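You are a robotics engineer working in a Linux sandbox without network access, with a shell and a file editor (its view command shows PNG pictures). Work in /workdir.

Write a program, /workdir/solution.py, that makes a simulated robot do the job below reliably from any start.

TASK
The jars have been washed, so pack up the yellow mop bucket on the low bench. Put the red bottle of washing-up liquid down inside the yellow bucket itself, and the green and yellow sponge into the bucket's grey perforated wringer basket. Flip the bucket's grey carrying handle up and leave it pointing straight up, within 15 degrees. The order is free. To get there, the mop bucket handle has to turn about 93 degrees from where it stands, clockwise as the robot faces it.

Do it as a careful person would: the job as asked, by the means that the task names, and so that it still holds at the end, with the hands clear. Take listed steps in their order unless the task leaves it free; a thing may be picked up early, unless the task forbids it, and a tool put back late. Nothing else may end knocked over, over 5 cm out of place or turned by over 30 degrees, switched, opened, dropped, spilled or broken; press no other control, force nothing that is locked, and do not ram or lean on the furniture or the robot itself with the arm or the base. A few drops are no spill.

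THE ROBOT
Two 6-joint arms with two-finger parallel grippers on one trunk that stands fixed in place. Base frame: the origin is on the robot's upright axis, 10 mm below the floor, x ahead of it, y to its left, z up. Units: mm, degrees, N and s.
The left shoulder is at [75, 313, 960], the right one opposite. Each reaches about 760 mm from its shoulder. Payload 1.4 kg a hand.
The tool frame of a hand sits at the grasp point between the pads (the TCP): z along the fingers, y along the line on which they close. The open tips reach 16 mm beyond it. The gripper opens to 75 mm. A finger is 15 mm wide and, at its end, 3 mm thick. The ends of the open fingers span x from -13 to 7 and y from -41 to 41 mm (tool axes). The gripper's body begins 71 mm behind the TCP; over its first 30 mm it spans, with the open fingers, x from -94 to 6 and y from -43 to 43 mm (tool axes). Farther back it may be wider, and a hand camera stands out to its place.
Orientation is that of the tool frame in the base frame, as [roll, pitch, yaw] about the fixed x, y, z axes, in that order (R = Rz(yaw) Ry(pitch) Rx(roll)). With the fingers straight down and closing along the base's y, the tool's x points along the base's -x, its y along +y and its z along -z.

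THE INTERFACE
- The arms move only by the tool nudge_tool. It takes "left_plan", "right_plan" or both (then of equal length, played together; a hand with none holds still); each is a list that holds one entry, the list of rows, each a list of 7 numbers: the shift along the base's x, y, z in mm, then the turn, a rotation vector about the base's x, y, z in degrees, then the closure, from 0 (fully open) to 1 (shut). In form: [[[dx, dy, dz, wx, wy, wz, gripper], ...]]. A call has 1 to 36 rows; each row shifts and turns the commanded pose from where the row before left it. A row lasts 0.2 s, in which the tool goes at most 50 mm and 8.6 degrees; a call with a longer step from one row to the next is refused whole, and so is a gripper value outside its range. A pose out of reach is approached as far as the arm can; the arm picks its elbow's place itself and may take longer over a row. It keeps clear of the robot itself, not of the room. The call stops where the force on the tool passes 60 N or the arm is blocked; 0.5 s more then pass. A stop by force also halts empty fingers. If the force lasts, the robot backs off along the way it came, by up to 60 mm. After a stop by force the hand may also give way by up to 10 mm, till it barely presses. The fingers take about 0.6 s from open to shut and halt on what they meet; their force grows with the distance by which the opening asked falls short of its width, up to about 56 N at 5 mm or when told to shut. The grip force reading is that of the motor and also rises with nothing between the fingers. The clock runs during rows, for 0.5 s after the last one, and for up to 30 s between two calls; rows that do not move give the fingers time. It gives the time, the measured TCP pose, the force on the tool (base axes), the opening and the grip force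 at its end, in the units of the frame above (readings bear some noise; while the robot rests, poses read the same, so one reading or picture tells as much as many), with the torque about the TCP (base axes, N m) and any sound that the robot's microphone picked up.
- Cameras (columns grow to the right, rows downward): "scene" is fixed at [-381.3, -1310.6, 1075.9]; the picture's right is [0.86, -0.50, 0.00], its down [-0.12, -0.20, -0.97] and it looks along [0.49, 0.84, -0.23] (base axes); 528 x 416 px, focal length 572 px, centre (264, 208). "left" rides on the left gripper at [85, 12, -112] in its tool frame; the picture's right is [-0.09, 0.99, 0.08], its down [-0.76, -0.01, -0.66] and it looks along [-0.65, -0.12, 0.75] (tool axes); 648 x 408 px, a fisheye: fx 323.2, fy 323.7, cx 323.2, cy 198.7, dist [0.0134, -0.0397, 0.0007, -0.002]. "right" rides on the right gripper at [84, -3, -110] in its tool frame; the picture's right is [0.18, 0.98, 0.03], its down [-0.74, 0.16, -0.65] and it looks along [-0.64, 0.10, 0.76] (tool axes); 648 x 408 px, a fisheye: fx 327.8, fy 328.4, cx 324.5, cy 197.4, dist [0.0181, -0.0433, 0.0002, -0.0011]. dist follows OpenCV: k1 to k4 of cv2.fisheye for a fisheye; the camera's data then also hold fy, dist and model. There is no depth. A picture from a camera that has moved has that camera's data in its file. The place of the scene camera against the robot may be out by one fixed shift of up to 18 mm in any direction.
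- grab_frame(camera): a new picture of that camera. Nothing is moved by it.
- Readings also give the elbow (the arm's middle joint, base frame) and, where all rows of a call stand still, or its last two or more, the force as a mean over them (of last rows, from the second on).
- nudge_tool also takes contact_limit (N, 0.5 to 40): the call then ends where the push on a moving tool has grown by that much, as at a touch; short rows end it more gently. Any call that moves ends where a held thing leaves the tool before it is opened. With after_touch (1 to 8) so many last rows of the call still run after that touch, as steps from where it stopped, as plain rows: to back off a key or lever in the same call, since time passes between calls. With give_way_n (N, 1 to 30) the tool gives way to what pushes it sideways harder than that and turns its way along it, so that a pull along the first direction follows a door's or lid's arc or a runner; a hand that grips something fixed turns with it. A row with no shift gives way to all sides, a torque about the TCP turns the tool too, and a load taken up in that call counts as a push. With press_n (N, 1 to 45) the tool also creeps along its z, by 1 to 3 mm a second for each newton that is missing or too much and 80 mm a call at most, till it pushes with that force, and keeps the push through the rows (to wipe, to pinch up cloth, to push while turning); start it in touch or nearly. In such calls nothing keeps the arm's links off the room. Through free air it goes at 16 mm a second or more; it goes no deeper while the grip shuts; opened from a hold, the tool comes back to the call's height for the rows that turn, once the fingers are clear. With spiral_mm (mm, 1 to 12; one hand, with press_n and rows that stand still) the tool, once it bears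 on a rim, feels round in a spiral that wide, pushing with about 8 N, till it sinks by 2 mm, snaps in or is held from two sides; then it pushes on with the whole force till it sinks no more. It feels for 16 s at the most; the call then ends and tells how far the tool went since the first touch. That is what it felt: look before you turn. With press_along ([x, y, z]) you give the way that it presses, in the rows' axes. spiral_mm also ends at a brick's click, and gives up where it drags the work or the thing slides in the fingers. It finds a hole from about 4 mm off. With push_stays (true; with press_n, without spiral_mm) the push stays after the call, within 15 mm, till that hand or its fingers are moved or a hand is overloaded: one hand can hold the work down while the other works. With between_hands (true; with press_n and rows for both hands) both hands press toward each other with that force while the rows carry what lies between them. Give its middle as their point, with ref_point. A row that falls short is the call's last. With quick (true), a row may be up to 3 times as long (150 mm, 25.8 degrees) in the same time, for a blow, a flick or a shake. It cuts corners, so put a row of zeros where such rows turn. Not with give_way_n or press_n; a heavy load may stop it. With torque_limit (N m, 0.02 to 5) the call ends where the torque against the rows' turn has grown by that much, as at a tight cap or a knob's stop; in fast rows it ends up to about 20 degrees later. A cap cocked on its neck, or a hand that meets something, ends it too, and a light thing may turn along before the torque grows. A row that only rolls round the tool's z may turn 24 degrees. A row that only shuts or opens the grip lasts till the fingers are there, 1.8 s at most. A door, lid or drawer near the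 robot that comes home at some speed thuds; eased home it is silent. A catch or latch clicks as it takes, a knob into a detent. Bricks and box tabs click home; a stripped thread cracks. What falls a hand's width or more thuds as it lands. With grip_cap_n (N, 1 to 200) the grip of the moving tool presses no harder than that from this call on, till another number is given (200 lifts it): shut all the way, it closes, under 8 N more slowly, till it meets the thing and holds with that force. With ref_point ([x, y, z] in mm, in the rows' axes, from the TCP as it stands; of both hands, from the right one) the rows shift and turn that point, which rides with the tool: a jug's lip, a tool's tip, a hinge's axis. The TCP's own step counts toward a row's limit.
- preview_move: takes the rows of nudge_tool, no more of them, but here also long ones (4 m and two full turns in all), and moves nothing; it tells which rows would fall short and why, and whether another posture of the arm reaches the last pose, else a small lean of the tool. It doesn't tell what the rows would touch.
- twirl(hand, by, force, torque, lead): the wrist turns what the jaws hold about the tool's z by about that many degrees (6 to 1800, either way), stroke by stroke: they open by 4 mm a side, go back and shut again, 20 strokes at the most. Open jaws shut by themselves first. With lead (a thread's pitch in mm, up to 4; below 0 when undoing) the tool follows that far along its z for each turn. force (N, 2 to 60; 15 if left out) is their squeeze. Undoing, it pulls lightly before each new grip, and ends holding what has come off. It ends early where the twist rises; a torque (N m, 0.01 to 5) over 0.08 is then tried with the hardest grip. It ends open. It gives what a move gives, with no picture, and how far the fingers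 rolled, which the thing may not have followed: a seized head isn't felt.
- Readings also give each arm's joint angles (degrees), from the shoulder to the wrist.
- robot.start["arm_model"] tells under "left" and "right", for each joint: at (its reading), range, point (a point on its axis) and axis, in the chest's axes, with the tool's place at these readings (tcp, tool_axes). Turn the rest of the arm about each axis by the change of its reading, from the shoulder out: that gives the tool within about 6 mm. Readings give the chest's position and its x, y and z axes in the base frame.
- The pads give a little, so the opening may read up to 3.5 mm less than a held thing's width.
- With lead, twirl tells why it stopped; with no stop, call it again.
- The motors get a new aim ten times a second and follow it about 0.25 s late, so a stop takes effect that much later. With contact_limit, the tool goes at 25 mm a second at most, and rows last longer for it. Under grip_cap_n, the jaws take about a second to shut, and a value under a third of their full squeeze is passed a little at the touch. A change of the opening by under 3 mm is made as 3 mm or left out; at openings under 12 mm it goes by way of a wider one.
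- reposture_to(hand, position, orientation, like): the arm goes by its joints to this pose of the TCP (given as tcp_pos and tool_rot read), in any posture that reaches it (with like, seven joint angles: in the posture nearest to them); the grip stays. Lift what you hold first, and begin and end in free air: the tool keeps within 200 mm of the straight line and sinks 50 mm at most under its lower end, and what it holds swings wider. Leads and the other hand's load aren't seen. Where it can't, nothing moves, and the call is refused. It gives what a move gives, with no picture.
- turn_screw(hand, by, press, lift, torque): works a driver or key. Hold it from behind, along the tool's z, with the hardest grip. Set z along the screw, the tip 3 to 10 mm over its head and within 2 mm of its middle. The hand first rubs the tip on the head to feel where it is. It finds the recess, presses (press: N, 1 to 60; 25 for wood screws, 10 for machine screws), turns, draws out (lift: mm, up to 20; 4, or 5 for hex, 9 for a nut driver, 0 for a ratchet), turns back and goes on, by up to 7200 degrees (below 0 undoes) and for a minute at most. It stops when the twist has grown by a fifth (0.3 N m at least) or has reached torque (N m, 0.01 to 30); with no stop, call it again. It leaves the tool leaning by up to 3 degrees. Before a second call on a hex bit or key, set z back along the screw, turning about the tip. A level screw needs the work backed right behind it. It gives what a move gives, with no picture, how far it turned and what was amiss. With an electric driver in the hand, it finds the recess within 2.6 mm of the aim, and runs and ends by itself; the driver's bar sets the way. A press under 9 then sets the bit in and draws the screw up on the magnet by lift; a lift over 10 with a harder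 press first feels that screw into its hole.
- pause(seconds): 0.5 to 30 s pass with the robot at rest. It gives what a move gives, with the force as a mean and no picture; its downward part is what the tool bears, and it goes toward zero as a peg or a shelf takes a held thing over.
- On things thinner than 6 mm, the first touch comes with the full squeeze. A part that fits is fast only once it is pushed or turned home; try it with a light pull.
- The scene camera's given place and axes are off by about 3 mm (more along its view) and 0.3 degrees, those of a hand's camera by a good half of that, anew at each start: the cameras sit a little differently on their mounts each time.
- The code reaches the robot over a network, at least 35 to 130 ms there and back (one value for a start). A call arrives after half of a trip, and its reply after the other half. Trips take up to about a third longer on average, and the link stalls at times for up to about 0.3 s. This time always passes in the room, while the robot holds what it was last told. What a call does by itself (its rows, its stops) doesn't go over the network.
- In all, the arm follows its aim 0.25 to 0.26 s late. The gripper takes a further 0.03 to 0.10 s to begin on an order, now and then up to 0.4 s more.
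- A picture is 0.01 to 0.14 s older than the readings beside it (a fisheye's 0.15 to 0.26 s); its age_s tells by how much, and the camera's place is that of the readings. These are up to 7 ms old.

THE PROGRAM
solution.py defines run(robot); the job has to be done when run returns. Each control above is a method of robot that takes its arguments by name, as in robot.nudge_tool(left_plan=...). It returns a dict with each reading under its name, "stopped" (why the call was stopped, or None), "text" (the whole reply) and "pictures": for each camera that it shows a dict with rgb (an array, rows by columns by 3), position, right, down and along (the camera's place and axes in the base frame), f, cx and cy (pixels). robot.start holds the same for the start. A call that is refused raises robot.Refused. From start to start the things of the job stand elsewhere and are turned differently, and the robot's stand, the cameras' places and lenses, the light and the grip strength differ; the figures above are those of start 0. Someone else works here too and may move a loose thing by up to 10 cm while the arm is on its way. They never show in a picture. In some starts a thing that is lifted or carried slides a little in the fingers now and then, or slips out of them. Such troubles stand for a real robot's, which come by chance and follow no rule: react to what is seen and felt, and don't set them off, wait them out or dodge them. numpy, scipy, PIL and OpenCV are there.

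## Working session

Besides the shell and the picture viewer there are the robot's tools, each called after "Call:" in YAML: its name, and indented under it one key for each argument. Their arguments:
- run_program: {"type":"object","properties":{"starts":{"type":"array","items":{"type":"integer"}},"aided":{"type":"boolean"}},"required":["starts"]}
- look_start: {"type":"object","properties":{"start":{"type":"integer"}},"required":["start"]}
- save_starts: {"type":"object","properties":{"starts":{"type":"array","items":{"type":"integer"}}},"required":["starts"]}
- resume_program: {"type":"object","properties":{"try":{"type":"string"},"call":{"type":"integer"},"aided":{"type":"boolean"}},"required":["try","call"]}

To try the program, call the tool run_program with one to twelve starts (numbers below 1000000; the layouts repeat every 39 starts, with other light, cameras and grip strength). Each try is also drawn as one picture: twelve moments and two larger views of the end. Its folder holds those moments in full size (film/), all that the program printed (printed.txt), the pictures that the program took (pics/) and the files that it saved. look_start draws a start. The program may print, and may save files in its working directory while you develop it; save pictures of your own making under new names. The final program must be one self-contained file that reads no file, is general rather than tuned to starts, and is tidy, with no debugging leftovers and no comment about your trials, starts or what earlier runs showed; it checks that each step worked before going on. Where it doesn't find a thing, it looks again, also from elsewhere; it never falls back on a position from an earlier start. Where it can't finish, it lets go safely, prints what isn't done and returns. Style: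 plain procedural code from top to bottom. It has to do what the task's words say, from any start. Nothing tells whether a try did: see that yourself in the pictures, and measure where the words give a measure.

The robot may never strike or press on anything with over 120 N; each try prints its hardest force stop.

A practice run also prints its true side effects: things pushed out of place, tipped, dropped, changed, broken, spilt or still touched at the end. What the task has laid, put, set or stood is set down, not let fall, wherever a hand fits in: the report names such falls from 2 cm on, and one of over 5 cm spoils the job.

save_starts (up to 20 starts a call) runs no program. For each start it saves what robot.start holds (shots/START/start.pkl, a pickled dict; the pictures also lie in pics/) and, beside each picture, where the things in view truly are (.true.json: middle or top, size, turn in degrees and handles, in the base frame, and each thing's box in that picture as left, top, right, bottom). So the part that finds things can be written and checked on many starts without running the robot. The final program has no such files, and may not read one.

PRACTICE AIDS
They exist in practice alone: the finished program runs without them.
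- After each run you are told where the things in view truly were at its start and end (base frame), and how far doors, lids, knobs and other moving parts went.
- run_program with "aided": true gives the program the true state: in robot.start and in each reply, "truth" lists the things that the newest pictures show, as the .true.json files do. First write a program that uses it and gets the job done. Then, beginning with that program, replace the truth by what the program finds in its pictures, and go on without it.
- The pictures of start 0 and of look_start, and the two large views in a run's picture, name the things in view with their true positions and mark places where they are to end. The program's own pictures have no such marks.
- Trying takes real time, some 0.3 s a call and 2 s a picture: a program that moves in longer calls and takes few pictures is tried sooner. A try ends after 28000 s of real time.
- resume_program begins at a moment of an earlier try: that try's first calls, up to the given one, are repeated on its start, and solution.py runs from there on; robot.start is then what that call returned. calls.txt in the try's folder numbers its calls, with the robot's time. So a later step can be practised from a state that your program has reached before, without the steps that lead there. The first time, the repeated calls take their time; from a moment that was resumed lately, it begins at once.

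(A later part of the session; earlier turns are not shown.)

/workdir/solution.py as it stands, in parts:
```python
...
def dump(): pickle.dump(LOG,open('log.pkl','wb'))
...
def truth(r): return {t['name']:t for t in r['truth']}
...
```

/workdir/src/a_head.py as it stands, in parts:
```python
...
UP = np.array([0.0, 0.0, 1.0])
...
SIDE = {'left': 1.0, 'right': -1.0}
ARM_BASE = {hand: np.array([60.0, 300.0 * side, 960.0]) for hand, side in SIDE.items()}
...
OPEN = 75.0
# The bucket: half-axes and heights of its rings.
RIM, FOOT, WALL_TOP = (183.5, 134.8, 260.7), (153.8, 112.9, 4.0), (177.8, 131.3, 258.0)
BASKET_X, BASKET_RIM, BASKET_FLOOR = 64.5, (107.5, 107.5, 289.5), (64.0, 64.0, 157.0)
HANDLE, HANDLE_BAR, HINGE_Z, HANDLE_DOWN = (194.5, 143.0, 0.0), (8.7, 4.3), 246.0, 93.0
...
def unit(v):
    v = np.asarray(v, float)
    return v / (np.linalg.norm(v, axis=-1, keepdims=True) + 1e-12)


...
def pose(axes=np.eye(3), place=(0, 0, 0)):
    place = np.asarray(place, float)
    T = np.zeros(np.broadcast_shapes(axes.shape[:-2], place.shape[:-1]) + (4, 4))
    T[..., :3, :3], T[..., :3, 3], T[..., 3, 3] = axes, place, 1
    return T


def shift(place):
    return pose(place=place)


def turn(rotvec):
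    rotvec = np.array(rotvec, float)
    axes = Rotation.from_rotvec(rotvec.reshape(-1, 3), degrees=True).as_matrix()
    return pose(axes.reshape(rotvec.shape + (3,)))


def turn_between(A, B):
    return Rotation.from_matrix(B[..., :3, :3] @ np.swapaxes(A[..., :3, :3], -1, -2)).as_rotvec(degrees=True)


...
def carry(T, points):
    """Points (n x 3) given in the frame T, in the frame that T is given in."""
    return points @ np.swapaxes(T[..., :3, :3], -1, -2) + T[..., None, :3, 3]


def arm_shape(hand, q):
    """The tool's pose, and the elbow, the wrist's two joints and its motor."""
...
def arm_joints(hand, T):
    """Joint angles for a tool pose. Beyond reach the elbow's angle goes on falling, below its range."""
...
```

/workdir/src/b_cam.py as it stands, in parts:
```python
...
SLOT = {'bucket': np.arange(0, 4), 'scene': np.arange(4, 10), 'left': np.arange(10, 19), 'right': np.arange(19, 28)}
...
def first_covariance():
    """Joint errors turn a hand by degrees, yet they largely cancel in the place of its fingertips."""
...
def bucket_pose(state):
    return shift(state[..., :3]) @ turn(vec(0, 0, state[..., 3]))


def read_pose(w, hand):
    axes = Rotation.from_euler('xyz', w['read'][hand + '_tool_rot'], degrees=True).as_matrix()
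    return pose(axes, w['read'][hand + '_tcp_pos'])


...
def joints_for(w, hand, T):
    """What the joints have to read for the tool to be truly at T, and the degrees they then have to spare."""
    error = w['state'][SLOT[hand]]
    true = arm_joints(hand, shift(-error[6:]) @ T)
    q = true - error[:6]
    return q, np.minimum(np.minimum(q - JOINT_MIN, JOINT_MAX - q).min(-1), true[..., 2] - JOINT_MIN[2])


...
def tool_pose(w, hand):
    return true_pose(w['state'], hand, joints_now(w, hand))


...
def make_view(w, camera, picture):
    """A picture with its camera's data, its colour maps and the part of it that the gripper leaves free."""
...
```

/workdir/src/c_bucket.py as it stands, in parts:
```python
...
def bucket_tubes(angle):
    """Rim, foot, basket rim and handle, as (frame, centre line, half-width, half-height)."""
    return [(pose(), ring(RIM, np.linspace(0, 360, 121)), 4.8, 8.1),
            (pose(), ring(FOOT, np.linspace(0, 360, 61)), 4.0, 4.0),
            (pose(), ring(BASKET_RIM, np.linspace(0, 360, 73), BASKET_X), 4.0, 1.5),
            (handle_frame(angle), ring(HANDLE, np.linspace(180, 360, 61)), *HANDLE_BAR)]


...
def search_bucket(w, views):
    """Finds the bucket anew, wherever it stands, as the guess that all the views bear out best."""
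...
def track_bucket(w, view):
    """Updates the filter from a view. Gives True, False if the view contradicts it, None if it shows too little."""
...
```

View /workdir/v/a.png

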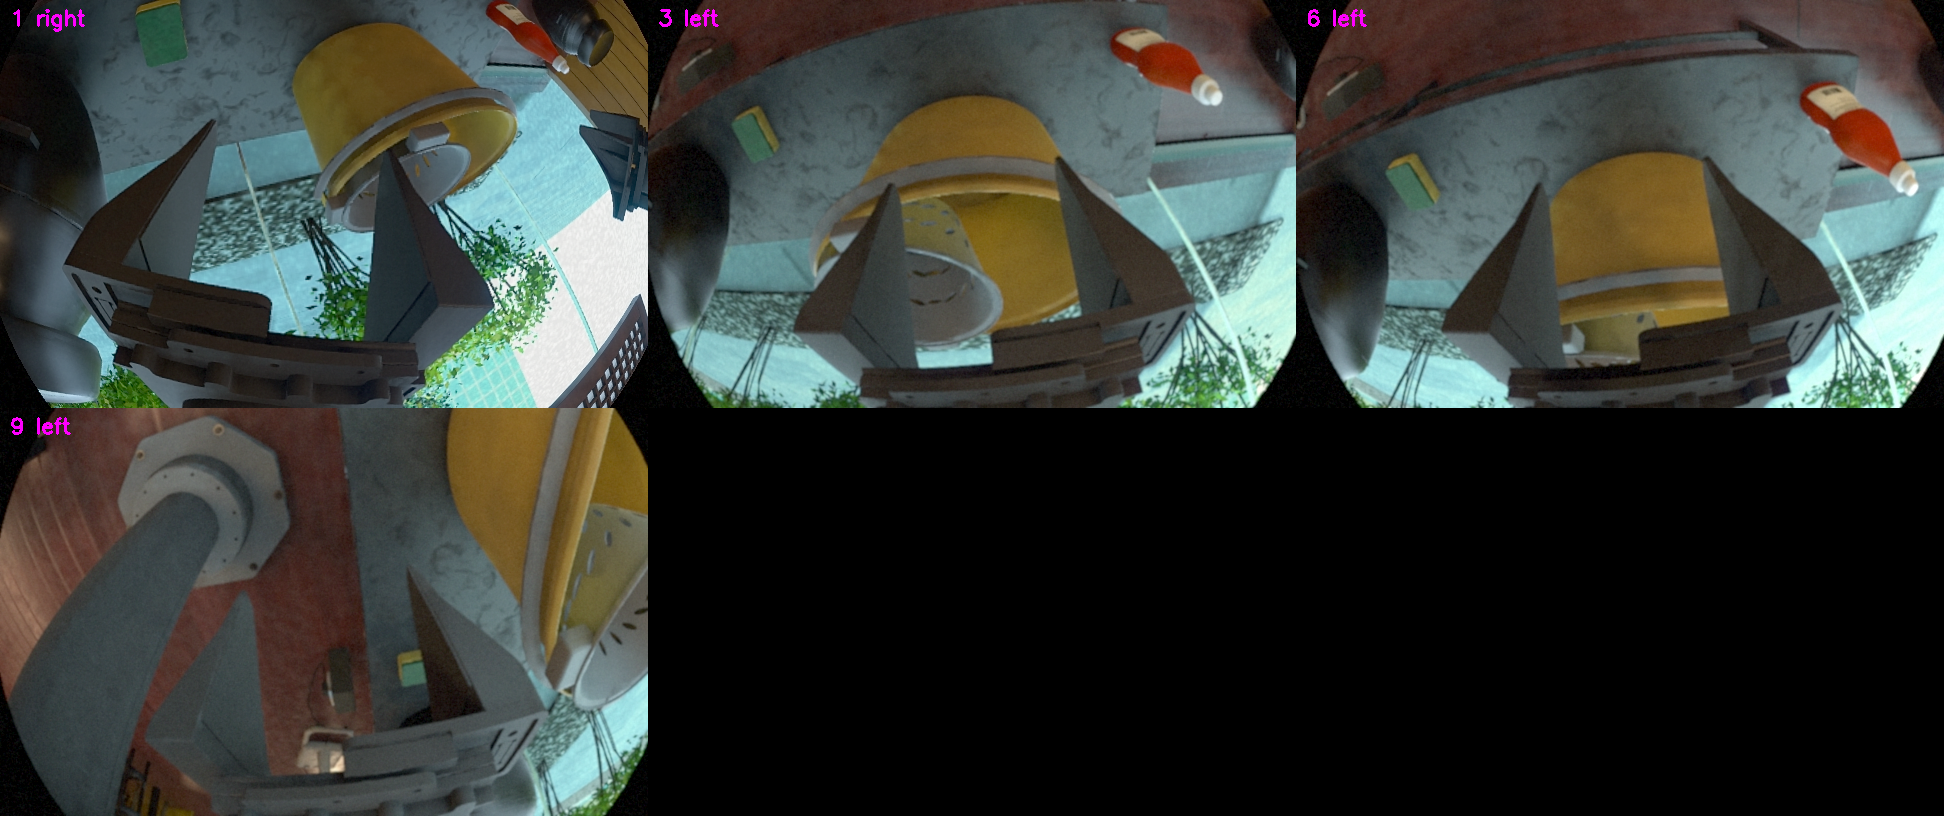

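```bash
cd /workdir && python - <<'E'
import re
s=open('src/a_head.py').read()
s=s.replace("(183.5, 134.8, 260.7), (153.8, 112.9, 4.0), (177.8, 131.3, 258.0)","(184.5, 135.8, 261.5), (153.7, 112.7, 4.0), (178.0, 131.4, 258.0)")
s=s.replace("(107.5, 107.5, 289.5)","(107.5, 107.5, 290.5)")
open('src/a_head.py','w').write(s)
s=open('src/c_bucket.py').read()
s=s.replace("121)), 4.8, 8.1)","121)), 3.6, 7.9)").replace("BASKET_X), 4.0, 1.5)","BASKET_X), 4.0, 1.0)")
open('src/c_bucket.py','w').write(s)
E
cat > dev.py <<'E'


# ================= DEV wrapper
import pickle as _pk, traceback as _tb, time as _time
class _Spy:
    def __init__(s, robot):
        s.r=robot; s.start=robot.start; s.Refused=robot.Refused; s.log=[]; s.calls=[]; s.last=dict(robot.start); s.truth={}
        s.note(robot.start)
        for c,p in robot.start['pictures'].items(): s.pic(c,p)
    def note(s,r):
        for t in r.get('truth') or []: s.truth.setdefault(t['name'],{}).update(t)
    def pic(s,c,p):
        import copy
        s.log.append(dict(tag=f"c{len(s.calls)}",cam=c,pic=p,truth=copy.deepcopy(s.truth),read={k:v for k,v in s.last.items() if k not in('pictures','truth','text')}))
    def __getattr__(s,name):
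        def call(**kw):
            r=getattr(s.r,name)(**kw); s.last.update(r); s.note(r)
            s.calls.append((name,kw,{k:v for k,v in r.items() if k!='pictures'}))
            if name=='grab_frame': s.pic(kw['camera'],r['pictures'][kw['camera']])
            return r
        return call
_run=run
def run(robot):
    global SPY
    np.set_printoptions(precision=1,suppress=True,linewidth=200)
    SPY=_Spy(robot)
    try: _run(SPY)
    except Exception: print(_tb.format_exc())
    print('calls',len(SPY.calls),'t',SPY.last['t'],'cpu',round(_time.process_time()))
    _pk.dump(SPY.log,open('log.pkl','wb')); _pk.dump(SPY.calls,open('calls.pkl','wb'))
E
cat > x_move.py <<'E'


def send(robot, w, hand, aims, **options):
    aims = [w['aim'][hand], *aims]
    rows = [[*map(float, b[:3, 3] - a[:3, 3]), *map(float, turn_between(a, b)), w['grip'][hand]] for a, b in zip(aims, aims[1:])]
    for i in range(0, len(rows), 36):
        w['read'].update(robot.nudge_tool(**{hand + '_plan': [rows[i:i + 36]]}, **options))
        if w['read']['stopped']:
            print('STOP', w['read']['stopped'])
            w['aim'][hand] = read_pose(w, hand)
            return False
    w['aim'][hand] = aims[-1]
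    return True

def swing(robot, w, hand, q, mm=30, deg=7):
    start = arm_joints(hand, w['aim'][hand])
    fine = arm_shape(hand, np.linspace(start, q, 21))[0]
    n = max(np.linalg.norm(np.diff(fine[:, :3, 3], axis=0), axis=1).max() / mm, np.linalg.norm(turn_between(fine[:-1], fine[1:]), axis=1).max() / deg)
    return send(robot, w, hand, arm_shape(hand, np.linspace(start, q, int(20 * n) + 2)[1:])[0])

def aim_for(w, hand, T):
    q, spare = joints_for(w, hand, T)
    if spare < 0: print('REACH', q, spare)
    return arm_shape(hand, q)[0]

def between(A, B, mm, deg=5):
    d, r = B[:3, 3] - A[:3, 3], turn_between(A, B)
    s = np.linspace(0, 1, int(max(np.linalg.norm(d) / mm, np.linalg.norm(r) / deg)) + 2)[1:, None]
    return pose((turn(s * r) @ A)[:, :3, :3], A[:3, 3] + s * d)

def slide(robot, w, hand, T, mm=15, **options):
    return send(robot, w, hand, between(w['aim'][hand], aim_for(w, hand, T), mm), **options)

def grip(robot, w, hand, width, **options):
    w['grip'][hand] = 1 - width / OPEN
    return send(robot, w, hand, [w['aim'][hand]], **options)

def look(robot, w, camera, track=True):
    view = make_view(w, camera, robot.grab_frame(camera=camera)['pictures'][camera])
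    if track: print('track', camera, track_bucket(w, view), w['state'][:4], w['state'][SLOT[camera]])
    return view

def facing(z, x, p):
    z = unit(z); x = np.array(x, float); x = unit(x - (x @ z) * z)
    return pose(np.column_stack([x, np.cross(z, x), z]), p)

def begin(robot):
    w = dict(read=dict(robot.start), mount={}, state=np.r_[500, 0, 385, np.zeros(25)], cov=first_covariance(), handle=93.)
    w['aim'] = {h: read_pose(w, h) for h in SIDE}; w['grip'] = {h: 0.0 for h in SIDE}
    print(search_bucket(w, [make_view(w, c, p) for c, p in robot.start['pictures'].items()]), w['state'][:4])
    return w

def rep(w, h, tag=''):
    r = w['read']
    print(tag, 't', r['t'], 'lag', read_pose(w, h)[:3, 3] - w['aim'][h][:3, 3], turn_between(w['aim'][h], read_pose(w, h)), 'at', tool_pose(w, h)[:3, 3], 'F', r[h + '_wrist_force'], 'w', r[h + '_width'], r[h + '_grasp_force'])
E
cat > e3.py <<'E'

def run(robot):
    w = begin(robot); T = robot.truth; h = 'left'
    print(T)
    b = np.array(T['washing-up liquid']['centre']); foot = T['washing-up liquid']['foot_top_z'][0]
    cap = np.r_[b[:2], foot + 200]
    out = unit(np.r_[(cap - ARM_BASE[h])[:2], 0])
    G = facing(0.3 * out - UP, -out, cap)
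    swing(robot, w, 'right', np.array([-35, -10, 95, 70, 90, 0.]))
    swing(robot, w, h, joints_for(w, h, shift(130 * UP) @ G)[0]); look(robot, w, h); rep(w, h)
    slide(robot, w, h, shift(50 * UP) @ G); look(robot, w, h); rep(w, h)
    slide(robot, w, h, G, 8); look(robot, w, h); rep(w, h)
    grip(robot, w, h, 0); rep(w, h, 'shut'); look(robot, w, h); print(w['read']['text'])
    slide(robot, w, h, shift(30 * UP) @ G, 8); rep(w, h, 'lift'); look(robot, w, h); print(T['washing-up liquid'])
    slide(robot, w, h, shift(310 * UP) @ G); rep(w, h, 'lift'); look(robot, w, h); look(robot, w, 'scene'); print(T['washing-up liquid'])
    B = bucket_pose(w['state'])
    def over(x, z):
        p = carry(B, np.array([[x, 0, z]]))[0]; out = unit(np.r_[(p - ARM_BASE[h])[:2], 0])
        return facing(0.3 * out - UP, -out, p)
    slide(robot, w, h, over(-113, 510)); rep(w, h, 'over'); look(robot, w, h); look(robot, w, 'scene'); print(T['washing-up liquid'])
    B = bucket_pose(w['state'])
    slide(robot, w, h, over(-108, 380)); rep(w, h, 'in'); look(robot, w, h)
    slide(robot, w, h, over(-100, 230)); rep(w, h, 'in'); look(robot, w, h); print(T['washing-up liquid'])
    slide(robot, w, h, over(-100, 170), 3, contact_limit=6); rep(w, h, 'touch'); print(w['read']['text'])
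    send(robot, w, h, [w['aim'][h]] * 3); rep(w, h, 'still'); look(robot, w, h); print(T['washing-up liquid'])
    grip(robot, w, h, 50); rep(w, h, 'open'); look(robot, w, h); print(T['washing-up liquid'])
    slide(robot, w, h, over(-105, 400)); rep(w, h, 'out'); look(robot, w, h); print(T['washing-up liquid'])
    swing(robot, w, 'left', np.array([35, -10, 95, 70, 90, 0.]))
    h = 'right'
    c = np.array(T['sponge']['corners']); s = np.array(T['sponge']['centre'])
    e = [c[1] - c[0], c[2] - c[1]]; e = max(e, key=lambda v: np.hypot(*v[:2])); e = unit(np.r_[e[:2], 0])
    if e @ (s - ARM_BASE[h]) < 0: e = -e
    G = facing(0.25 * e - UP, -e, s + 10 * UP)
    swing(robot, w, h, joints_for(w, h, shift(400 * UP) @ G)[0]); look(robot, w, h); rep(w, h)
    slide(robot, w, h, shift(150 * UP) @ G, 30); look(robot, w, h); rep(w, h)
    slide(robot, w, h, shift(50 * UP) @ G); look(robot, w, h); rep(w, h)
    slide(robot, w, h, G, 8); look(robot, w, h); rep(w, h)
    grip(robot, w, h, 0, grip_cap_n=15); rep(w, h, 'shut'); look(robot, w, h)
    slide(robot, w, h, shift(40 * UP) @ G); look(robot, w, h); rep(w, h); print(T['sponge'])
    slide(robot, w, h, shift(360 * UP) @ G, 30); look(robot, w, h); rep(w, h)
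    slide(robot, w, h, over(64.5, 370)); rep(w, h, 'over'); look(robot, w, h); look(robot, w, 'scene')
    B = bucket_pose(w['state'])
    slide(robot, w, h, over(64.5, 225), 5, contact_limit=10); rep(w, h, 'in'); look(robot, w, h); look(robot, w, 'scene'); print(T['sponge'])
    grip(robot, w, h, 75); rep(w, h, 'open'); look(robot, w, h); print(T['sponge'])
    slide(robot, w, h, over(64.5, 400)); rep(w, h, 'out'); look(robot, w, h)
E
cat > mk.sh <<'E'
cat src/a_head.py src/b_cam.py src/c_bucket.py x_move.py $1 dev.py > solution.py
E
sh mk.sh e3.py; cat summ.py | head -30; python summ.py | head -60
```

```text
import json,pickle,sys,glob
for s in range(40):
    T={}
    seen={}
    for c in ['scene','left','right']:
        for t in json.load(open(f'shots/{s}/pics/000_{c}.true.json'))['things']:
            T[t['name']]=t
            if 'box' in t: seen.setdefault(t['name'],[]).append(c[0])
    st=pickle.load(open(f'shots/{s}/start.pkl','rb'))
    b=T.get('washing-up liquid',{});sp=T.get('sponge',{});m=T.get('mop bucket',{});h=T.get('mop bucket handle',{})
    print(s,'bot',b.get('centre'),b.get('size'),b.get('yaw'),'sp',sp.get('centre'),'bask',m.get('top'),m.get('size'),m.get('yaw'),'piv',h.get('pivot'),h.get('axis'),h.get('now'),h.get('handles'), [k for k in T if k not in('washing-up liquid','sponge','mop bucket','mop bucket handle')])
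print(st.keys())
for k,v in st.items():
    if k!='pictures': print(k,v)
print({k:(v if k!='rgb' else v.shape) for k,v in st['pictures']['left'].items()})
0 bot [571.0, 323.0, 505.0] [78.0, 50.0, 225.0] 63.0 sp [573.0, -179.0, 409.0] bask [573.0, 71.0, 550.0] [91.0, 91.0] 164.0 piv [635.0, 53.0, 639.0] [-0.96, 0.28, 0.0] 93.0 [[675.0, 190.0, 631.0]] []
1 bot [491.0, 268.0, 489.0] [78.0, 50.0, 225.0] -114.0 sp [371.0, -186.0, 393.0] bask [508.0, 29.0, 534.0] [91.0, 91.0] -178.0 piv [573.0, 31.0, 623.0] [-1.0, -0.04, 0.0] 93.0 [[568.0, 174.0, 615.0]] ['jar lid']
2 bot [579.0, 343.0, 493.0] [78.0, 50.0, 225.0] -93.0 sp [392.0, -195.0, 397.0] bask [621.0, 111.0, 537.0] [91.0, 91.0] 0.0 piv [557.0, 110.0, 626.0] [1.0, 0.01, 0.0] 93.0 [[558.0, -33.0, 619.0]] []
3 bot [523.0, 327.0, 494.0] [78.0, 50.0, 225.0] -39.0 sp [491.0, -197.0, 398.0] bask [458.0, 68.0, 538.0] [91.0, 91.0] -165.0 piv [521.0, 85.0, 627.0] [-0.97, -0.26, 0.0] 93.0 [[484.0, 223.0, 620.0]] []
4 bot [400.0, 406.0, 492.0] [78.0, 50.0, 225.0] 160.0 sp [395.0, -232.0, 396.0] bask [464.0, 56.0, 536.0] [91.0, 91.0] 170.0 piv [527.0, 45.0, 625.0] [-0.99, 0.17, 0.0] 93.0 [[552.0, 185.0, 618.0]] []
5 bot [543.0, 451.0, 492.0] [78.0, 50.0, 225.0] -91.0 sp [495.0, -161.0, 396.0] bask [507.0, 248.0, 537.0] [91.0, 91.0] -178.0 piv [572.0, 250.0, 626.0] [-1.0, -0.04, 0.0] 93.0 [[566.0, 393.0, 618.0]] []
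6 bot [538.0, 409.0, 497.0] [78.0, 50.0, 225.0] 159.0 sp [461.0, -54.0, 401.0] bask [577.0, 203.0, 541.0] [91.0, 91.0] 2.0 piv [512.0, 202.0, 630.0] [1.0, 0.03, 0.0] 93.0 [[516.0, 59.0, 623.0]] []
7 bot [324.0, 405.0, 494.0] [78.0, 50.0, 225.0] 86.0 sp [423.0, -121.0, 398.0] bask [553.0, 159.0, 539.0] [91.0, 91.0] 23.0 piv [493.0, 133.0, 628.0] [0.92, 0.4, 0.0] 93.0 [[550.0, 2.0, 620.0]] []
8 bot [466.0, 292.0, 488.0] [78.0, 50.0, 225.0] -34.0 sp [534.0, -306.0, 391.0] bask [565.0, -30.0, 532.0] [91.0, 91.0] -7.0 piv [501.0, -22.0, 621.0] [0.99, -0.13, 0.0] 93.0 [[482.0, -164.0, 614.0]] []
9 bot [468.0, 341.0, 490.0] [78.0, 50.0, 225.0] -23.0 sp [528.0, -305.0, 394.0] bask [597.0, 67.0, 534.0] [91.0, 91.0] 6.0 piv [532.0, 61.0, 623.0] [0.99, 0.1, 0.0] 93.0 [[547.0, -81.0, 616.0]] []
10 bot [534.0, 383.0, 496.0] [78.0, 50.0, 225.0] 71.0 sp [612.0, -180.0, 400.0] bask [487.0, 141.0, 541.0] [91.0, 91.0] -169.0 piv [551.0, 154.0, 630.0] [-0.98, -0.19, 0.0] 93.0 [[524.0, 294.0, 622.0]] []
11 bot [46.0, 557.0, 487.0] [78.0, 50.0, 225.0] -70.0 sp [585.0, 127.0, 390.0] bask [334.0, 334.0, 531.0] [91.0, 91.0] -123.0 piv [369.0, 388.0, 620.0] [-0.54, -0.84, 0.0] 93.0 [[249.0, 466.0, 613.0]] []
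12 bot [342.0, 364.0, 495.0] [78.0, 50.0, 225.0] 151.0 sp [396.0, -144.0, 399.0] bask [479.0, 94.0, 540.0] [91.0, 91.0] 179.0 piv [543.0, 94.0, 629.0] [-1.0, 0.01, 0.0] 93.0 [[545.0, 236.0, 622.0]] []
13 bot [429.0, 295.0, 497.0] [78.0, 50.0, 225.0] 115.0 sp [458.0, -137.0, 401.0] bask None [376.0, 273.0, 290.0] 4.0 piv [524.0, 76.0, 631.0] [1.0, 0.06, 0.0] 93.0 [[533.0, -66.0, 623.0]] []
14 bot [605.0, 348.0, 501.0] [78.0, 50.0, 225.0] -124.0 sp [556.0, -199.0, 405.0] bask [482.0, 32.0, 546.0] [91.0, 91.0] -175.0 piv [547.0, 38.0, 635.0] [-1.0, -0.08, 0.0] 93.0 [[535.0, 180.0, 628.0]] []
15 bot [528.0, 198.0, 495.0] [78.0, 50.0, 225.0] 59.0 sp [451.0, -243.0, 399.0] bask [595.0, -52.0, 540.0] [91.0, 91.0] -8.0 piv [531.0, -43.0, 629.0] [0.99, -0.15, 0.0] 93.0 [[510.0, -184.0, 621.0]] ['jar lid']
16 bot [494.0, 365.0, 486.0] [78.0, 50.0, 225.0] -77.0 sp [441.0, -146.0, 390.0] bask [434.0, 70.0, 530.0] [91.0, 91.0] -169.0 piv [497.0, 82.0, 619.0] [-0.98, -0.19, 0.0] 93.0 [[471.0, 222.0, 612.0]] []
17 bot [536.0, 434.0, 501.0] [78.0, 50.0, 225.0] -146.0 sp [433.0, -164.0, 404.0] bask [514.0, 123.0, 545.0] [91.0, 91.0] -172.0 piv [578.0, 132.0, 634.0] [-0.99, -0.13, 0.0] 93.0 [[559.0, 273.0, 627.0]] []
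18 bot [450.0, 424.0, 503.0] [78.0, 50.0, 225.0] 2.0 sp [421.0, -188.0, 407.0] bask [475.0, 16.0, 548.0] [91.0, 91.0] -87.0 piv [471.0, 81.0, 637.0] [0.05, -1.0, 0.0] 93.0 [[329.0, 74.0, 629.0]] []
19 bot [551.0, 301.0, 492.0] [78.0, 50.0, 225.0] -80.0 sp [501.0, -204.0, 395.0] bask [630.0, 29.0, 536.0] [91.0, 91.0] -6.0 piv [565.0, 35.0, 625.0] [1.0, -0.1, 0.0] 93.0 [[551.0, -107.0, 618.0]] []
20 bot [529.0, 232.0, 487.0] [78.0, 50.0, 225.0] -93.0 sp [412.0, -291.0, 391.0] bask [634.0, -14.0, 532.0] [91.0, 91.0] -12.0 piv [571.0, -1.0, 621.0] [0.98, -0.2, 0.0] 93.0 [[542.0, -141.0, 613.0]] []
21 bot [397.0, 406.0, 499.0] [78.0, 50.0, 225.0] 65.0 sp [558.0, -81.0, 403.0] bask [580.0, 133.0, 543.0] [91.0, 91.0] -16.0 piv [518.0, 151.0, 632.0] [0.96, -0.28, 0.0] 93.0 [[479.0, 13.0, 625.0]] []
22 bot [397.0, 354.0, 500.0] [78.0, 50.0, 225.0] -86.0 sp [483.0, -240.0, 404.0] bask None None None piv [595.0, 116.0, 633.0] [1.0, 0.0, 0.0] 93.0 [[595.0, -27.0, 626.0]] []
23 bot [440.0, 278.0, 489.0] [78.0, 50.0, 225.0] -169.0 sp [398.0, -251.0, 393.0] bask None None None piv [544.0, -20.0, 623.0] [1.0, 0.02, 0.0] 93.0 [[547.0, -163.0, 615.0]] ['jar lid']
24 bot [442.0, 182.0, 487.0] [78.0, 50.0, 225.0] 29.0 sp [355.0, -306.0, 391.0] bask [564.0, -94.0, 531.0] [91.0, 91.0] -4.0 piv [499.0, -90.0, 620.0] [1.0, -0.06, 0.0] 93.0 [[490.0, -233.0, 613.0]] []
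25 bot [399.0, 415.0, 497.0] [78.0, 50.0, 225.0] 13.0 sp [508.0, -142.0, 401.0] bask [472.0, 115.0, 541.0] [91.0, 91.0] -165.0 piv [535.0, 133.0, 630.0] [-0.96, -0.26, 0.0] 93.0 [[497.0, 270.0, 623.0]] []
26 bot [463.0, 415.0, 496.0] [78.0, 50.0, 225.0] 7.0 sp [513.0, -199.0, 399.0] bask [567.0, 130.0, 540.0] [91.0, 91.0] -4.0 piv [502.0, 135.0, 629.0] [1.0, -0.07, 0.0] 93.0 [[492.0, -8.0, 622.0]] []
27 bot [492.0, 355.0, 492.0] [78.0, 50.0, 225.0] 129.0 sp [569.0, -263.0, 396.0] bask [530.0, -56.0, 536.0] [91.0, 91.0] -99.0 piv [541.0, 8.0, 625.0] [-0.16, -0.99, 0.0] 93.0 [[400.0, 31.0, 618.0]] []
28 bot [512.0, 354.0, 501.0] [78.0, 50.0, 225.0] -42.0 sp [494.0, -224.0, 405.0] bask [556.0, -17.0, 545.0] [91.0, 91.0] -88.0 piv [554.0, 47.0, 634.0] [0.04, -1.0, 0.0] 93.0 [[411.0, 41.0, 627.0]] []
29 bot [501.0, 221.0, 498.0] [78.0, 50.0, 225.0] 5.0 sp [608.0, -228.0, 402.0] bask None [376.0, 273.0, 290.0] -160.0 piv [549.0, -20.0, 632.0] [-0.94, -0.34, 0.0] 93.0 [[500.0, 114.0, 624.0]] []
30 bot [460.0, 301.0, 488.0] [78.0, 50.0, 225.0] -36.0 sp [387.0, -304.0, 392.0] bask [512.0, -55.0, 532.0] [91.0, 91.0] -151.0 piv [569.0, -23.0, 621.0] [-0.87, -0.49, 0.0] 93.0 [[499.0, 102.0, 614.0]] []
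31 bot [431.0, 313.0, 503.0] [78.0, 50.0, 225.0] -49.0 sp [461.0, -145.0, 407.0] bask [610.0, 108.0, 548.0] [91.0, 91.0] 9.0 piv [546.0, 98.0, 637.0] [0.99, 0.16, 0.0] 93.0 [[569.0, -43.0, 630.0]] []
32 bot [611.0, 265.0, 500.0] [78.0, 50.0, 225.0] 139.0 sp [385.0, -214.0, 404.0] bask [644.0, 37.0, 545.0] [91.0, 91.0] -8.0 piv [580.0, 46.0, 634.0] [0.99, -0.13, 0.0] 93.0 [[561.0, -96.0, 626.0]] []
33 bot [442.0, 402.0, 501.0] [78.0, 50.0, 225.0] 98.0 sp [456.0, -275.0, 405.0] bask [616.0, 29.0, 546.0] [91.0, 91.0] -86.0 piv [612.0, 94.0, 635.0] [0.07, -1.0, 0.0] 93.0 [[469.0, 83.0, 627.0]] []
34 bot [365.0, 397.0, 502.0] [78.0, 50.0, 225.0] -98.0 sp [472.0, -170.0, 406.0] bask [571.0, 138.0, 547.0] [91.0, 91.0] 74.0 piv [554.0, 75.0, 636.0] [0.27, 0.96, 0.0] 93.0 [[691.0, 37.0, 629.0]] ['jar lid']
35 bot [478.0, 335.0, 499.0] [78.0, 50.0, 225.0] -55.0 sp [447.0, -293.0, 403.0] bask [556.0, 137.0, 544.0] [91.0, 91.0] 89.0 piv [555.0, 72.0, 633.0] [0.01, 1.0, 0.0] 93.0 [[698.0, 70.0, 625.0]] []
36 bot [398.0, 289.0, 488.0] [78.0, 50.0, 225.0] -96.0 sp [502.0, -172.0, 392.0] bask [462.0, 33.0, 532.0] [91.0, 91.0] -158.0 piv [522.0, 57.0, 621.0] [-0.93, -0.37, 0.0] 93.0 [[469.0, 190.0, 614.0]] []
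37 bot [437.0, 335.0, 486.0] [78.0, 50.0, 225.0] -76.0 sp [463.0, -241.0, 389.0] bask [620.0, 10.0, 530.0] [91.0, 91.0] -80.0 piv [609.0, 74.0, 619.0] [0.17, -0.99, 0.0] 93.0 [[468.0, 50.0, 612.0]] []
38 bot [592.0, 350.0, 486.0] [78.0, 50.0, 225.0] 26.0 sp [443.0, -197.0, 389.0] bask [633.0, 43.0, 530.0] [91.0, 91.0] 12.0 piv [570.0, 30.0, 619.0] [0.98, 0.2, 0.0] 93.0 [[599.0, -110.0, 612.0]] []
39 bot [571.0, 323.0, 505.0] [78.0, 50.0, 225.0] 63.0 sp [573.0, -178.0, 409.0] bask [573.0, 71.0, 550.0] [91.0, 91.0] 164.0 piv [635.0, 53.0, 639.0] [-0.96, 0.28, 0.0] 93.0 [[675.0, 190.0, 631.0]] []
dict_keys(['stopped', 'text', 't', 'left_tcp_pos', 'left_tool_rot', 'left_wrist_force', 'left_moment', 'left_width', 'left_grasp_force', 'left_joint angles', 'left_elbow', 'right_tcp_pos', 'right_tool_rot', 'right_wrist_force', 'right_moment', 'right_width', 'right_grasp_force', 'right_joint angles', 'right_elbow', 'chest position', 'chest axes', 'pictures', 'arm_model'])
stopped None
text t: 0.0
left_tcp_pos: [292.1, 561.9, 921.8]
left_tool_rot: [179.1, -0.1, -179.7]
left_wrist_force: [-0.3, -0.7, 1.1]
left_moment: [0.03, 0.0, 0.02]
left_width: 75.0
left_grasp_force: 0.1
left_joint angles: [-43.2, 24.4, 0.0, 88.1, 66.9, 90.7, -42.9]
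left_elbow: [153.9, 388.2, 1200.0]
right_tcp_pos: [262.5, -71.1, 997.6]
right_tool_rot: [179.5, -0.1, -179.9]
right_wrist_force: [-0.1, -0.2, 0.2]
right_moment: [0.03, -0.01, -0.02]
right_width: 75.0
right_grasp_force: 0.1
right_joint angles: [42.6, 14.0, 0.0, 84.8, 80.9, 89.5, 42.5]
right_elbow: [121.9, -243.1, 1215.9]
chest position: [-0.0, 0.1, 959.9]
```

Call:
run_program:
  starts: [18,4,24]
  aided: true

```text
start 18: the program ran to its end; ended at 77 s after 53 calls; force stops 0; side effects: washing up liquid on the floor; mop bucket was pushed out of place; sponge was dropped, not set down; sponge was let fall 14 cm into its place; picture: runs/006_start18/film.png
truly, at the start (base frame, mm): washing-up liquid middle [450.0, 424.0, 503.0], turned 2.0 degrees; sponge middle [421.0, -188.0, 407.0]; mop bucket top [475.0, 16.0, 548.0], turned -87.0 degrees; mop bucket handle middle [379.0, 76.0, 632.0], turned to 93.0 degrees (shut 93.0, open -93.0)
truly, at the end (base frame, mm): mop bucket top [529.0, 209.0, 395.0], turned -91.0 degrees; sponge middle [518.0, 28.0, 595.0]; mop bucket top [527.0, 54.0, 548.0], turned -91.0 degrees; mop bucket handle middle [436.0, 120.0, 632.0], turned to 93.0 degrees (shut 93.0, open -93.0); mop bucket middle [528.0, 118.0, 536.0], turned -91.0 degrees
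truly, parts that move: mop bucket handle turns from 93 (shut) to -93 (open) degrees: 93 at the start, 93 to 93 on the way, 93 at the end
1.8 386.5 269. ] [ 0.3 -0.   0.6 -0.6  1.5 -2.8  0.3 -1.2  0.8]
 t 57.8 lag [ 1.  -2.   7.2] [-0.7  0.5 -0.3] at [ 422.  -190.   424.2] F [-3.7, -1.6, 7.4] w 75.0 0.0
shut t 62.7 lag [0.2 0.1 6.5] [-0.2  0.7 -0.6] at [ 421.2 -188.   423.5] F [-0.9, -0.1, 6.3] w 25.0 8.0
track right None [527.7 121.8 386.5 269. ] [ 0.3 -0.   0.6 -0.6  1.5 -2.8  0.3 -1.2  0.8]
track right True [527.6 122.  386.5 269. ] [ 0.3  0.   0.6 -0.5  1.5 -2.6  0.4 -1.3  0.6]
 t 64.1 lag [-7.7 -3.  -4.8] [-0.4  0.7 -0.1] at [ 412.4 -191.7  451.8] F [1.5, 0.2, -4.5] w 16.8 8.3
{'name': 'sponge', 'centre': [410.0, -192.0, 426.0], 'corners': [[451.0, -227.0, 431.0], [436.0, -145.0, 430.0], [371.0, -155.0, 422.0], [387.0, -241.0, 425.0]], 'top_z': 456.0}
track right True [528.5 121.9 386.9 269.1] [ 0.4  0.   0.3 -0.5  1.  -2.9  0.1 -1.  -0.1]
 t 67.0 lag [-3.3 -4.1 -5.3] [-0.4  0.6  0. ] at [ 418.7 -189.   771.9] F [0.3, -0.5, -3.1] w 14.6 10.3
over t 70.6 lag [ 0.4 -2.4  5.2] [ 0.3 -0.2  0.1] at [480.2   7.7 762.6] F [-9.0, -7.1, 1.0] w 14.6 9.7
track right True [528.2 121.6 386.6 269.3] [ 0.4  0.3  0.4 -0.5  1.  -3.   0.1 -0.8 -0.3]
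track scene True [533.4 116.5 386.8 268.8] [ -0.3   0.   -0.1  -1.1   8.3 -11. ]
REACH [ 37.  100.6 -15.3  49.   89.    3.2] -35.33478361887942
STOP stopped in row 3 (right hand): the force on the tool changed by as much as was asked; the commanded pose now lies on the row's line, as far along as the tool got
in t 72.2 lag [0. 0. 0.] [0. 0. 0.] at [489.7   6.5 760.3] F [2.6, 0.8, -1.1] w 14.5 9.3
track right True [533.3 116.3 386.8 268.8] [-0.1  0.4  0.3 -0.4  1.  -3.   0.8 -1.2 -0.6]
track scene True [533.5 116.2 386.9 269. ] [ -0.3   0.   -0.1  -1.1   8.8 -11.1]
{'name': 'sponge', 'centre': [482.0, 15.0, 736.0], 'corners': [[535.0, 19.0, 740.0], [492.0, 67.0, 729.0], [429.0, 7.0, 735.0], [475.0, -39.0, 744.0]], 'top_z': 767.0}
open t 74.1 lag [-1.5 -1.  -1.5] [-0.2  0.3  0. ] at [487.9   5.8 757.6] F [-2.3, -1.4, -0.6] w 74.6 0.2
track right True [533.4 116.1 386.9 268.9] [-0.1  0.5  0.3 -0.4  1.  -3.1  1.3 -1.2 -0.7]
{'name': 'sponge', 'centre': [519.0, 28.0, 595.0], 'corners': [[544.0, 52.0, 563.0], [514.0, 62.0, 629.0], [493.0, 3.0, 629.0], [523.0, -7.0, 561.0]], 'top_z': 643.0}
REACH [ 37.   82.1 -10.4  67.4  89.1   3.3] -30.41939015330877
out t 77.3 lag [ 1.9 -2.9 10. ] [ 0.2 -0.6 -0.2] at [559.1  68.  923.3] F [-10.6, -8.4, -2.9] w 74.6 0.0
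track right True [533.6 116.  387.  269. ] [-0.2  0.5  0.2 -0.   1.  -3.4  1.2 -1.1 -1.1]
calls 53 t 77.3 cpu 4

start 4: the program ran to its end; ended at 75 s after 53 calls; force stops 0; side effects: washing up liquid was dropped, not set down; sponge was dropped, not set down; washing-up liquid was let fall 14 cm into its place; sponge was let fall 9 cm into its place; picture: runs/006_start4/film.png
truly, at the start (base frame, mm): washing-up liquid middle [400.0, 406.0, 492.0], turned 160.0 degrees; sponge middle [395.0, -232.0, 396.0]; mop bucket top [464.0, 56.0, 536.0], turned 170.0 degrees; mop bucket handle middle [543.0, 136.0, 621.0], turned to 93.0 degrees (shut 93.0, open -93.0)
truly, at the end (base frame, mm): washing-up liquid middle [458.0, 82.0, 627.0], turned 58.0 degrees; sponge middle [528.0, 25.0, 625.0]; mop bucket handle middle [562.0, 146.0, 621.0], turned to 93.0 degrees (shut 93.0, open -93.0); mop bucket middle [552.0, 54.0, 524.0], turned 174.0 degrees
truly, parts that move: mop bucket handle turns from 93 (shut) to -93 (open) degrees: 93 at the start, 93 to 93 on the way, 93 at the end
[541.5  48.1 374.5 170.8] [-0.8 -0.9  2.2 -3.2  1.  -2.1 -0.3  0.9  3.4]
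 t 56.8 lag [4.1 0.  2.6] [-0.9 -0.7 -0. ] at [ 399.1 -232.   408.7] F [-3.5, -1.8, 6.1] w 74.9 0.0
shut t 61.2 lag [4.5 0.2 2.3] [-0.7 -0.8 -0.3] at [ 399.5 -231.8  408.4] F [1.8, -0.3, 1.4] w 35.7 9.3
track right None [541.5  48.1 374.5 170.8] [-0.8 -0.9  2.2 -3.2  1.  -2.1 -0.3  0.9  3.4]
track right None [541.5  48.1 374.5 170.8] [-0.8 -0.9  2.2 -3.2  1.  -2.1 -0.3  0.9  3.4]
 t 62.5 lag [-4.3 -1.7 -3. ] [-1.1  0.5 -0.4] at [ 390.7 -233.6  442.9] F [2.4, 0.5, -3.5] w 33.1 9.4
{'name': 'sponge', 'centre': [384.0, -233.0, 426.0], 'corners': [[428.0, -206.0, 415.0], [367.0, -184.0, 416.0], [339.0, -262.0, 414.0], [399.0, -284.0, 414.0]], 'top_z': 445.0}
track right True [541.8  48.6 374.5 170.8] [-0.9 -0.7  2.1 -2.9  0.8 -1.7 -0.4  0.7  3.3]
 t 65.3 lag [-5.4 -3.8 -6.9] [-1.1  0.7 -0.1] at [ 387.6 -236.   758. ] F [-0.8, 0.2, -3.4] w 33.1 9.2
over t 70.0 lag [-0.6 -1.2  4.1] [ 0.1  0.4 -0.2] at [472.3  55.  750.9] F [-7.1, -7.3, 1.7] w 33.1 9.5
track right True [544.   51.4 373.4 170.8] [-0.4  0.7  1.4 -2.9  0.1 -0.9 -2.  -0.9  3.4]
track scene True [566.7  59.6 373.5 173.5] [  0.1   0.1  -0.3   4.6  -8.5 -17.6]
REACH [ 40.  102.3  -9.7  49.5  89.8   0.9] -29.678011738377528
STOP stopped in row 4 (right hand): the force on the tool changed by as much as was asked; the commanded pose now lies on the row's line, as far along as the tool got
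in t 71.6 lag [0. 0. 0.] [0. 0. 0.] at [475.3  63.9 738.9] F [3.3, 2.3, -0.4] w 33.1 9.4
track right True [565.1  56.1 373.5 174.4] [-0.3  0.5  1.4 -4.1  0.1 -0.8 -1.7  0.2  3. ]
track scene True [565.7  56.9 373.5 174.3] [  0.1   0.1  -0.3   4.6 -10.3 -18. ]
{'name': 'sponge', 'centre': [466.0, 67.0, 733.0], 'corners': [[518.0, 70.0, 726.0], [476.0, 118.0, 728.0], [413.0, 62.0, 742.0], [451.0, 16.0, 742.0]], 'top_z': 755.0}
open t 73.2 lag [-0.1  0.1 -0.2] [-0.1  0.1  0.1] at [479.3  69.8 740.2] F [0.2, -0.4, 0.1] w 74.9 0.1
track right True [565.6  56.8 373.5 174.4] [-0.4  0.5  1.4 -4.3  0.1 -0.7 -1.6  0.6  2.8]
{'name': 'sponge', 'centre': [528.0, 25.0, 625.0], 'corners': [[576.0, 41.0, 647.0], [540.0, 76.0, 605.0], [479.0, 10.0, 604.0], [515.0, -25.0, 645.0]], 'top_z': 661.0}
REACH [39.9 83.7  0.2 69.6 89.9  0.6] -19.779512493369985
out t 75.2 lag [-2.3  1.3  1. ] [-0.1  0.2  0.2] at [517.9  82.8 835.6] F [-9.8, -7.9, -0.8] w 74.9 0.2
track right True [565.7  56.8 373.2 174. ] [-0.   0.3  1.6 -5.  -0.3 -0.1 -1.7  0.5  3.1]
calls 53 t 75.2 cpu 4

start 24: the program ran to its end; ended at 71 s after 53 calls; force stops 4, the hardest at 69 N; side effects: mop bucket was pushed out of place; picture: runs/006_start24/film.png
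truly, at the start (base frame, mm): washing-up liquid middle [442.0, 182.0, 487.0], turned 29.0 degrees; mop bucket top [409.0, -84.0, 378.0], turned -4.0 degrees; sponge middle [355.0, -306.0, 391.0]; mop bucket top [564.0, -94.0, 531.0], turned -4.0 degrees; mop bucket handle middle [493.0, -183.0, 616.0], turned to 93.0 degrees (shut 93.0, open -93.0)
truly, at the end (base frame, mm): washing-up liquid middle [368.0, -62.0, 487.0], turned -3.0 degrees; mop bucket top [453.0, -216.0, 378.0], turned 22.0 degrees; sponge middle [355.0, -306.0, 391.0]; mop bucket top [596.0, -157.0, 531.0], turned 22.0 degrees; mop bucket handle middle [571.0, -267.0, 616.0], turned to 93.0 degrees (shut 93.0, open -93.0); mop bucket middle [536.0, -181.0, 519.0], turned 22.0 degrees
truly, parts that move: mop bucket handle turns from 93 (shut) to -93 (open) degrees: 93 at the start, 93 to 93 on the way, 93 at the end
 0.4 -0.2 -1.8  0.9 -1.2 -0.7  1.5]
 t 52.2 lag [0. 0. 0.] [0. 0. 0.] at [ 324.6 -295.9  590.7] F [-0.2, -2.9, 2.6] w 75.0 0.1
shut t 58.3 lag [ 3.8 -8.9 -0.6] [-3.  -0.9 -1.1] at [ 328.3 -304.8  589.9] F [-2.1, -2.0, 6.2] w 0.0 16.6
track right False [498.1 -96.2 372.9 359.1] [-1.  -0.7  0.4 -0.2 -1.8  0.9 -1.2 -0.7  1.5]
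STOP stopped in row 4 (right hand): the force on the tool passed its limit at 69 N (the readings are from after the stop); the commanded pose is now the measured one
track right False [498.1 -96.2 372.9 359.1] [-1.  -0.7  0.4 -0.2 -1.8  0.9 -1.2 -0.7  1.5]
 t 59.9 lag [0. 0. 0.] [0. 0. 0.] at [ 323.  -302.5  589.7] F [-1.9, -0.8, 5.5] w 0.0 0.2
{'name': 'sponge', 'centre': [355.0, -306.0, 391.0], 'corners': [[409.0, -314.0, 391.0], [383.0, -260.0, 378.0], [302.0, -299.0, 378.0], [328.0, -353.0, 378.0]], 'top_z': 406.0}
track right False [498.1 -96.2 372.9 359.1] [-1.  -0.7  0.4 -0.2 -1.8  0.9 -1.2 -0.7  1.5]
 t 61.8 lag [ 3.6 -2.2 -8.5] [-0.7 -1.  -0.1] at [ 358.6 -308.3  752.5] F [1.8, -0.8, -3.1] w 0.0 0.1
over t 66.6 lag [ 3.1 -2.4  0.8] [-0.8 -1.  -0.2] at [565.7 -99.6 743.5] F [-12.1, -6.7, 2.2] w 0.0 0.1
track right None [498.1 -96.2 372.9 359.1] [-1.  -0.7  0.4 -0.2 -1.8  0.9 -1.2 -0.7  1.5]
track scene False [498.1 -96.2 372.9 359.1] [-0.2  0.  -0.1 -2.8  0.7 -9.2]
STOP stopped in row 2 (right hand): the force on the tool changed by as much as was asked; the commanded pose now lies on the row's line, as far along as the tool got
in t 67.9 lag [0. 0. 0.] [0. 0. 0.] at [ 563.8 -101.4  739. ] F [1.1, 1.3, -0.8] w 0.0 0.0
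track right None [498.1 -96.2 372.9 359.1] [-1.  -0.7  0.4 -0.2 -1.8  0.9 -1.2 -0.7  1.5]
track scene False [498.1 -96.2 372.9 359.1] [-0.2  0.  -0.1 -2.8  0.7 -9.2]
{'name': 'sponge', 'centre': [355.0, -306.0, 391.0], 'corners': [[409.0, -314.0, 391.0], [383.0, -260.0, 378.0], [302.0, -299.0, 378.0], [328.0, -353.0, 378.0]], 'top_z': 406.0}
open t 69.6 lag [0.5 1.1 2.7] [-0.2 -0.1  0. ] at [ 564.3 -100.3  741.7] F [9.9, 4.4, -2.2] w 74.5 0.1
track right None [498.1 -96.2 372.9 359.1] [-1.  -0.7  0.4 -0.2 -1.8  0.9 -1.2 -0.7  1.5]
{'name': 'sponge', 'centre': [355.0, -306.0, 391.0], 'corners': [[409.0, -314.0, 391.0], [383.0, -260.0, 378.0], [302.0, -299.0, 378.0], [328.0, -353.0, 378.0]], 'top_z': 406.0}
out t 70.9 lag [-2.8 -2.2 -6.7] [-1.   0.7 -0.2] at [559.9 -99.3 766. ] F [1.6, 0.5, -1.6] w 74.5 0.1
track right None [498.1 -96.2 372.9 359.1] [-1.  -0.7  0.4 -0.2 -1.8  0.9 -1.2 -0.7  1.5]
calls 53 t 70.9 cpu 5
```

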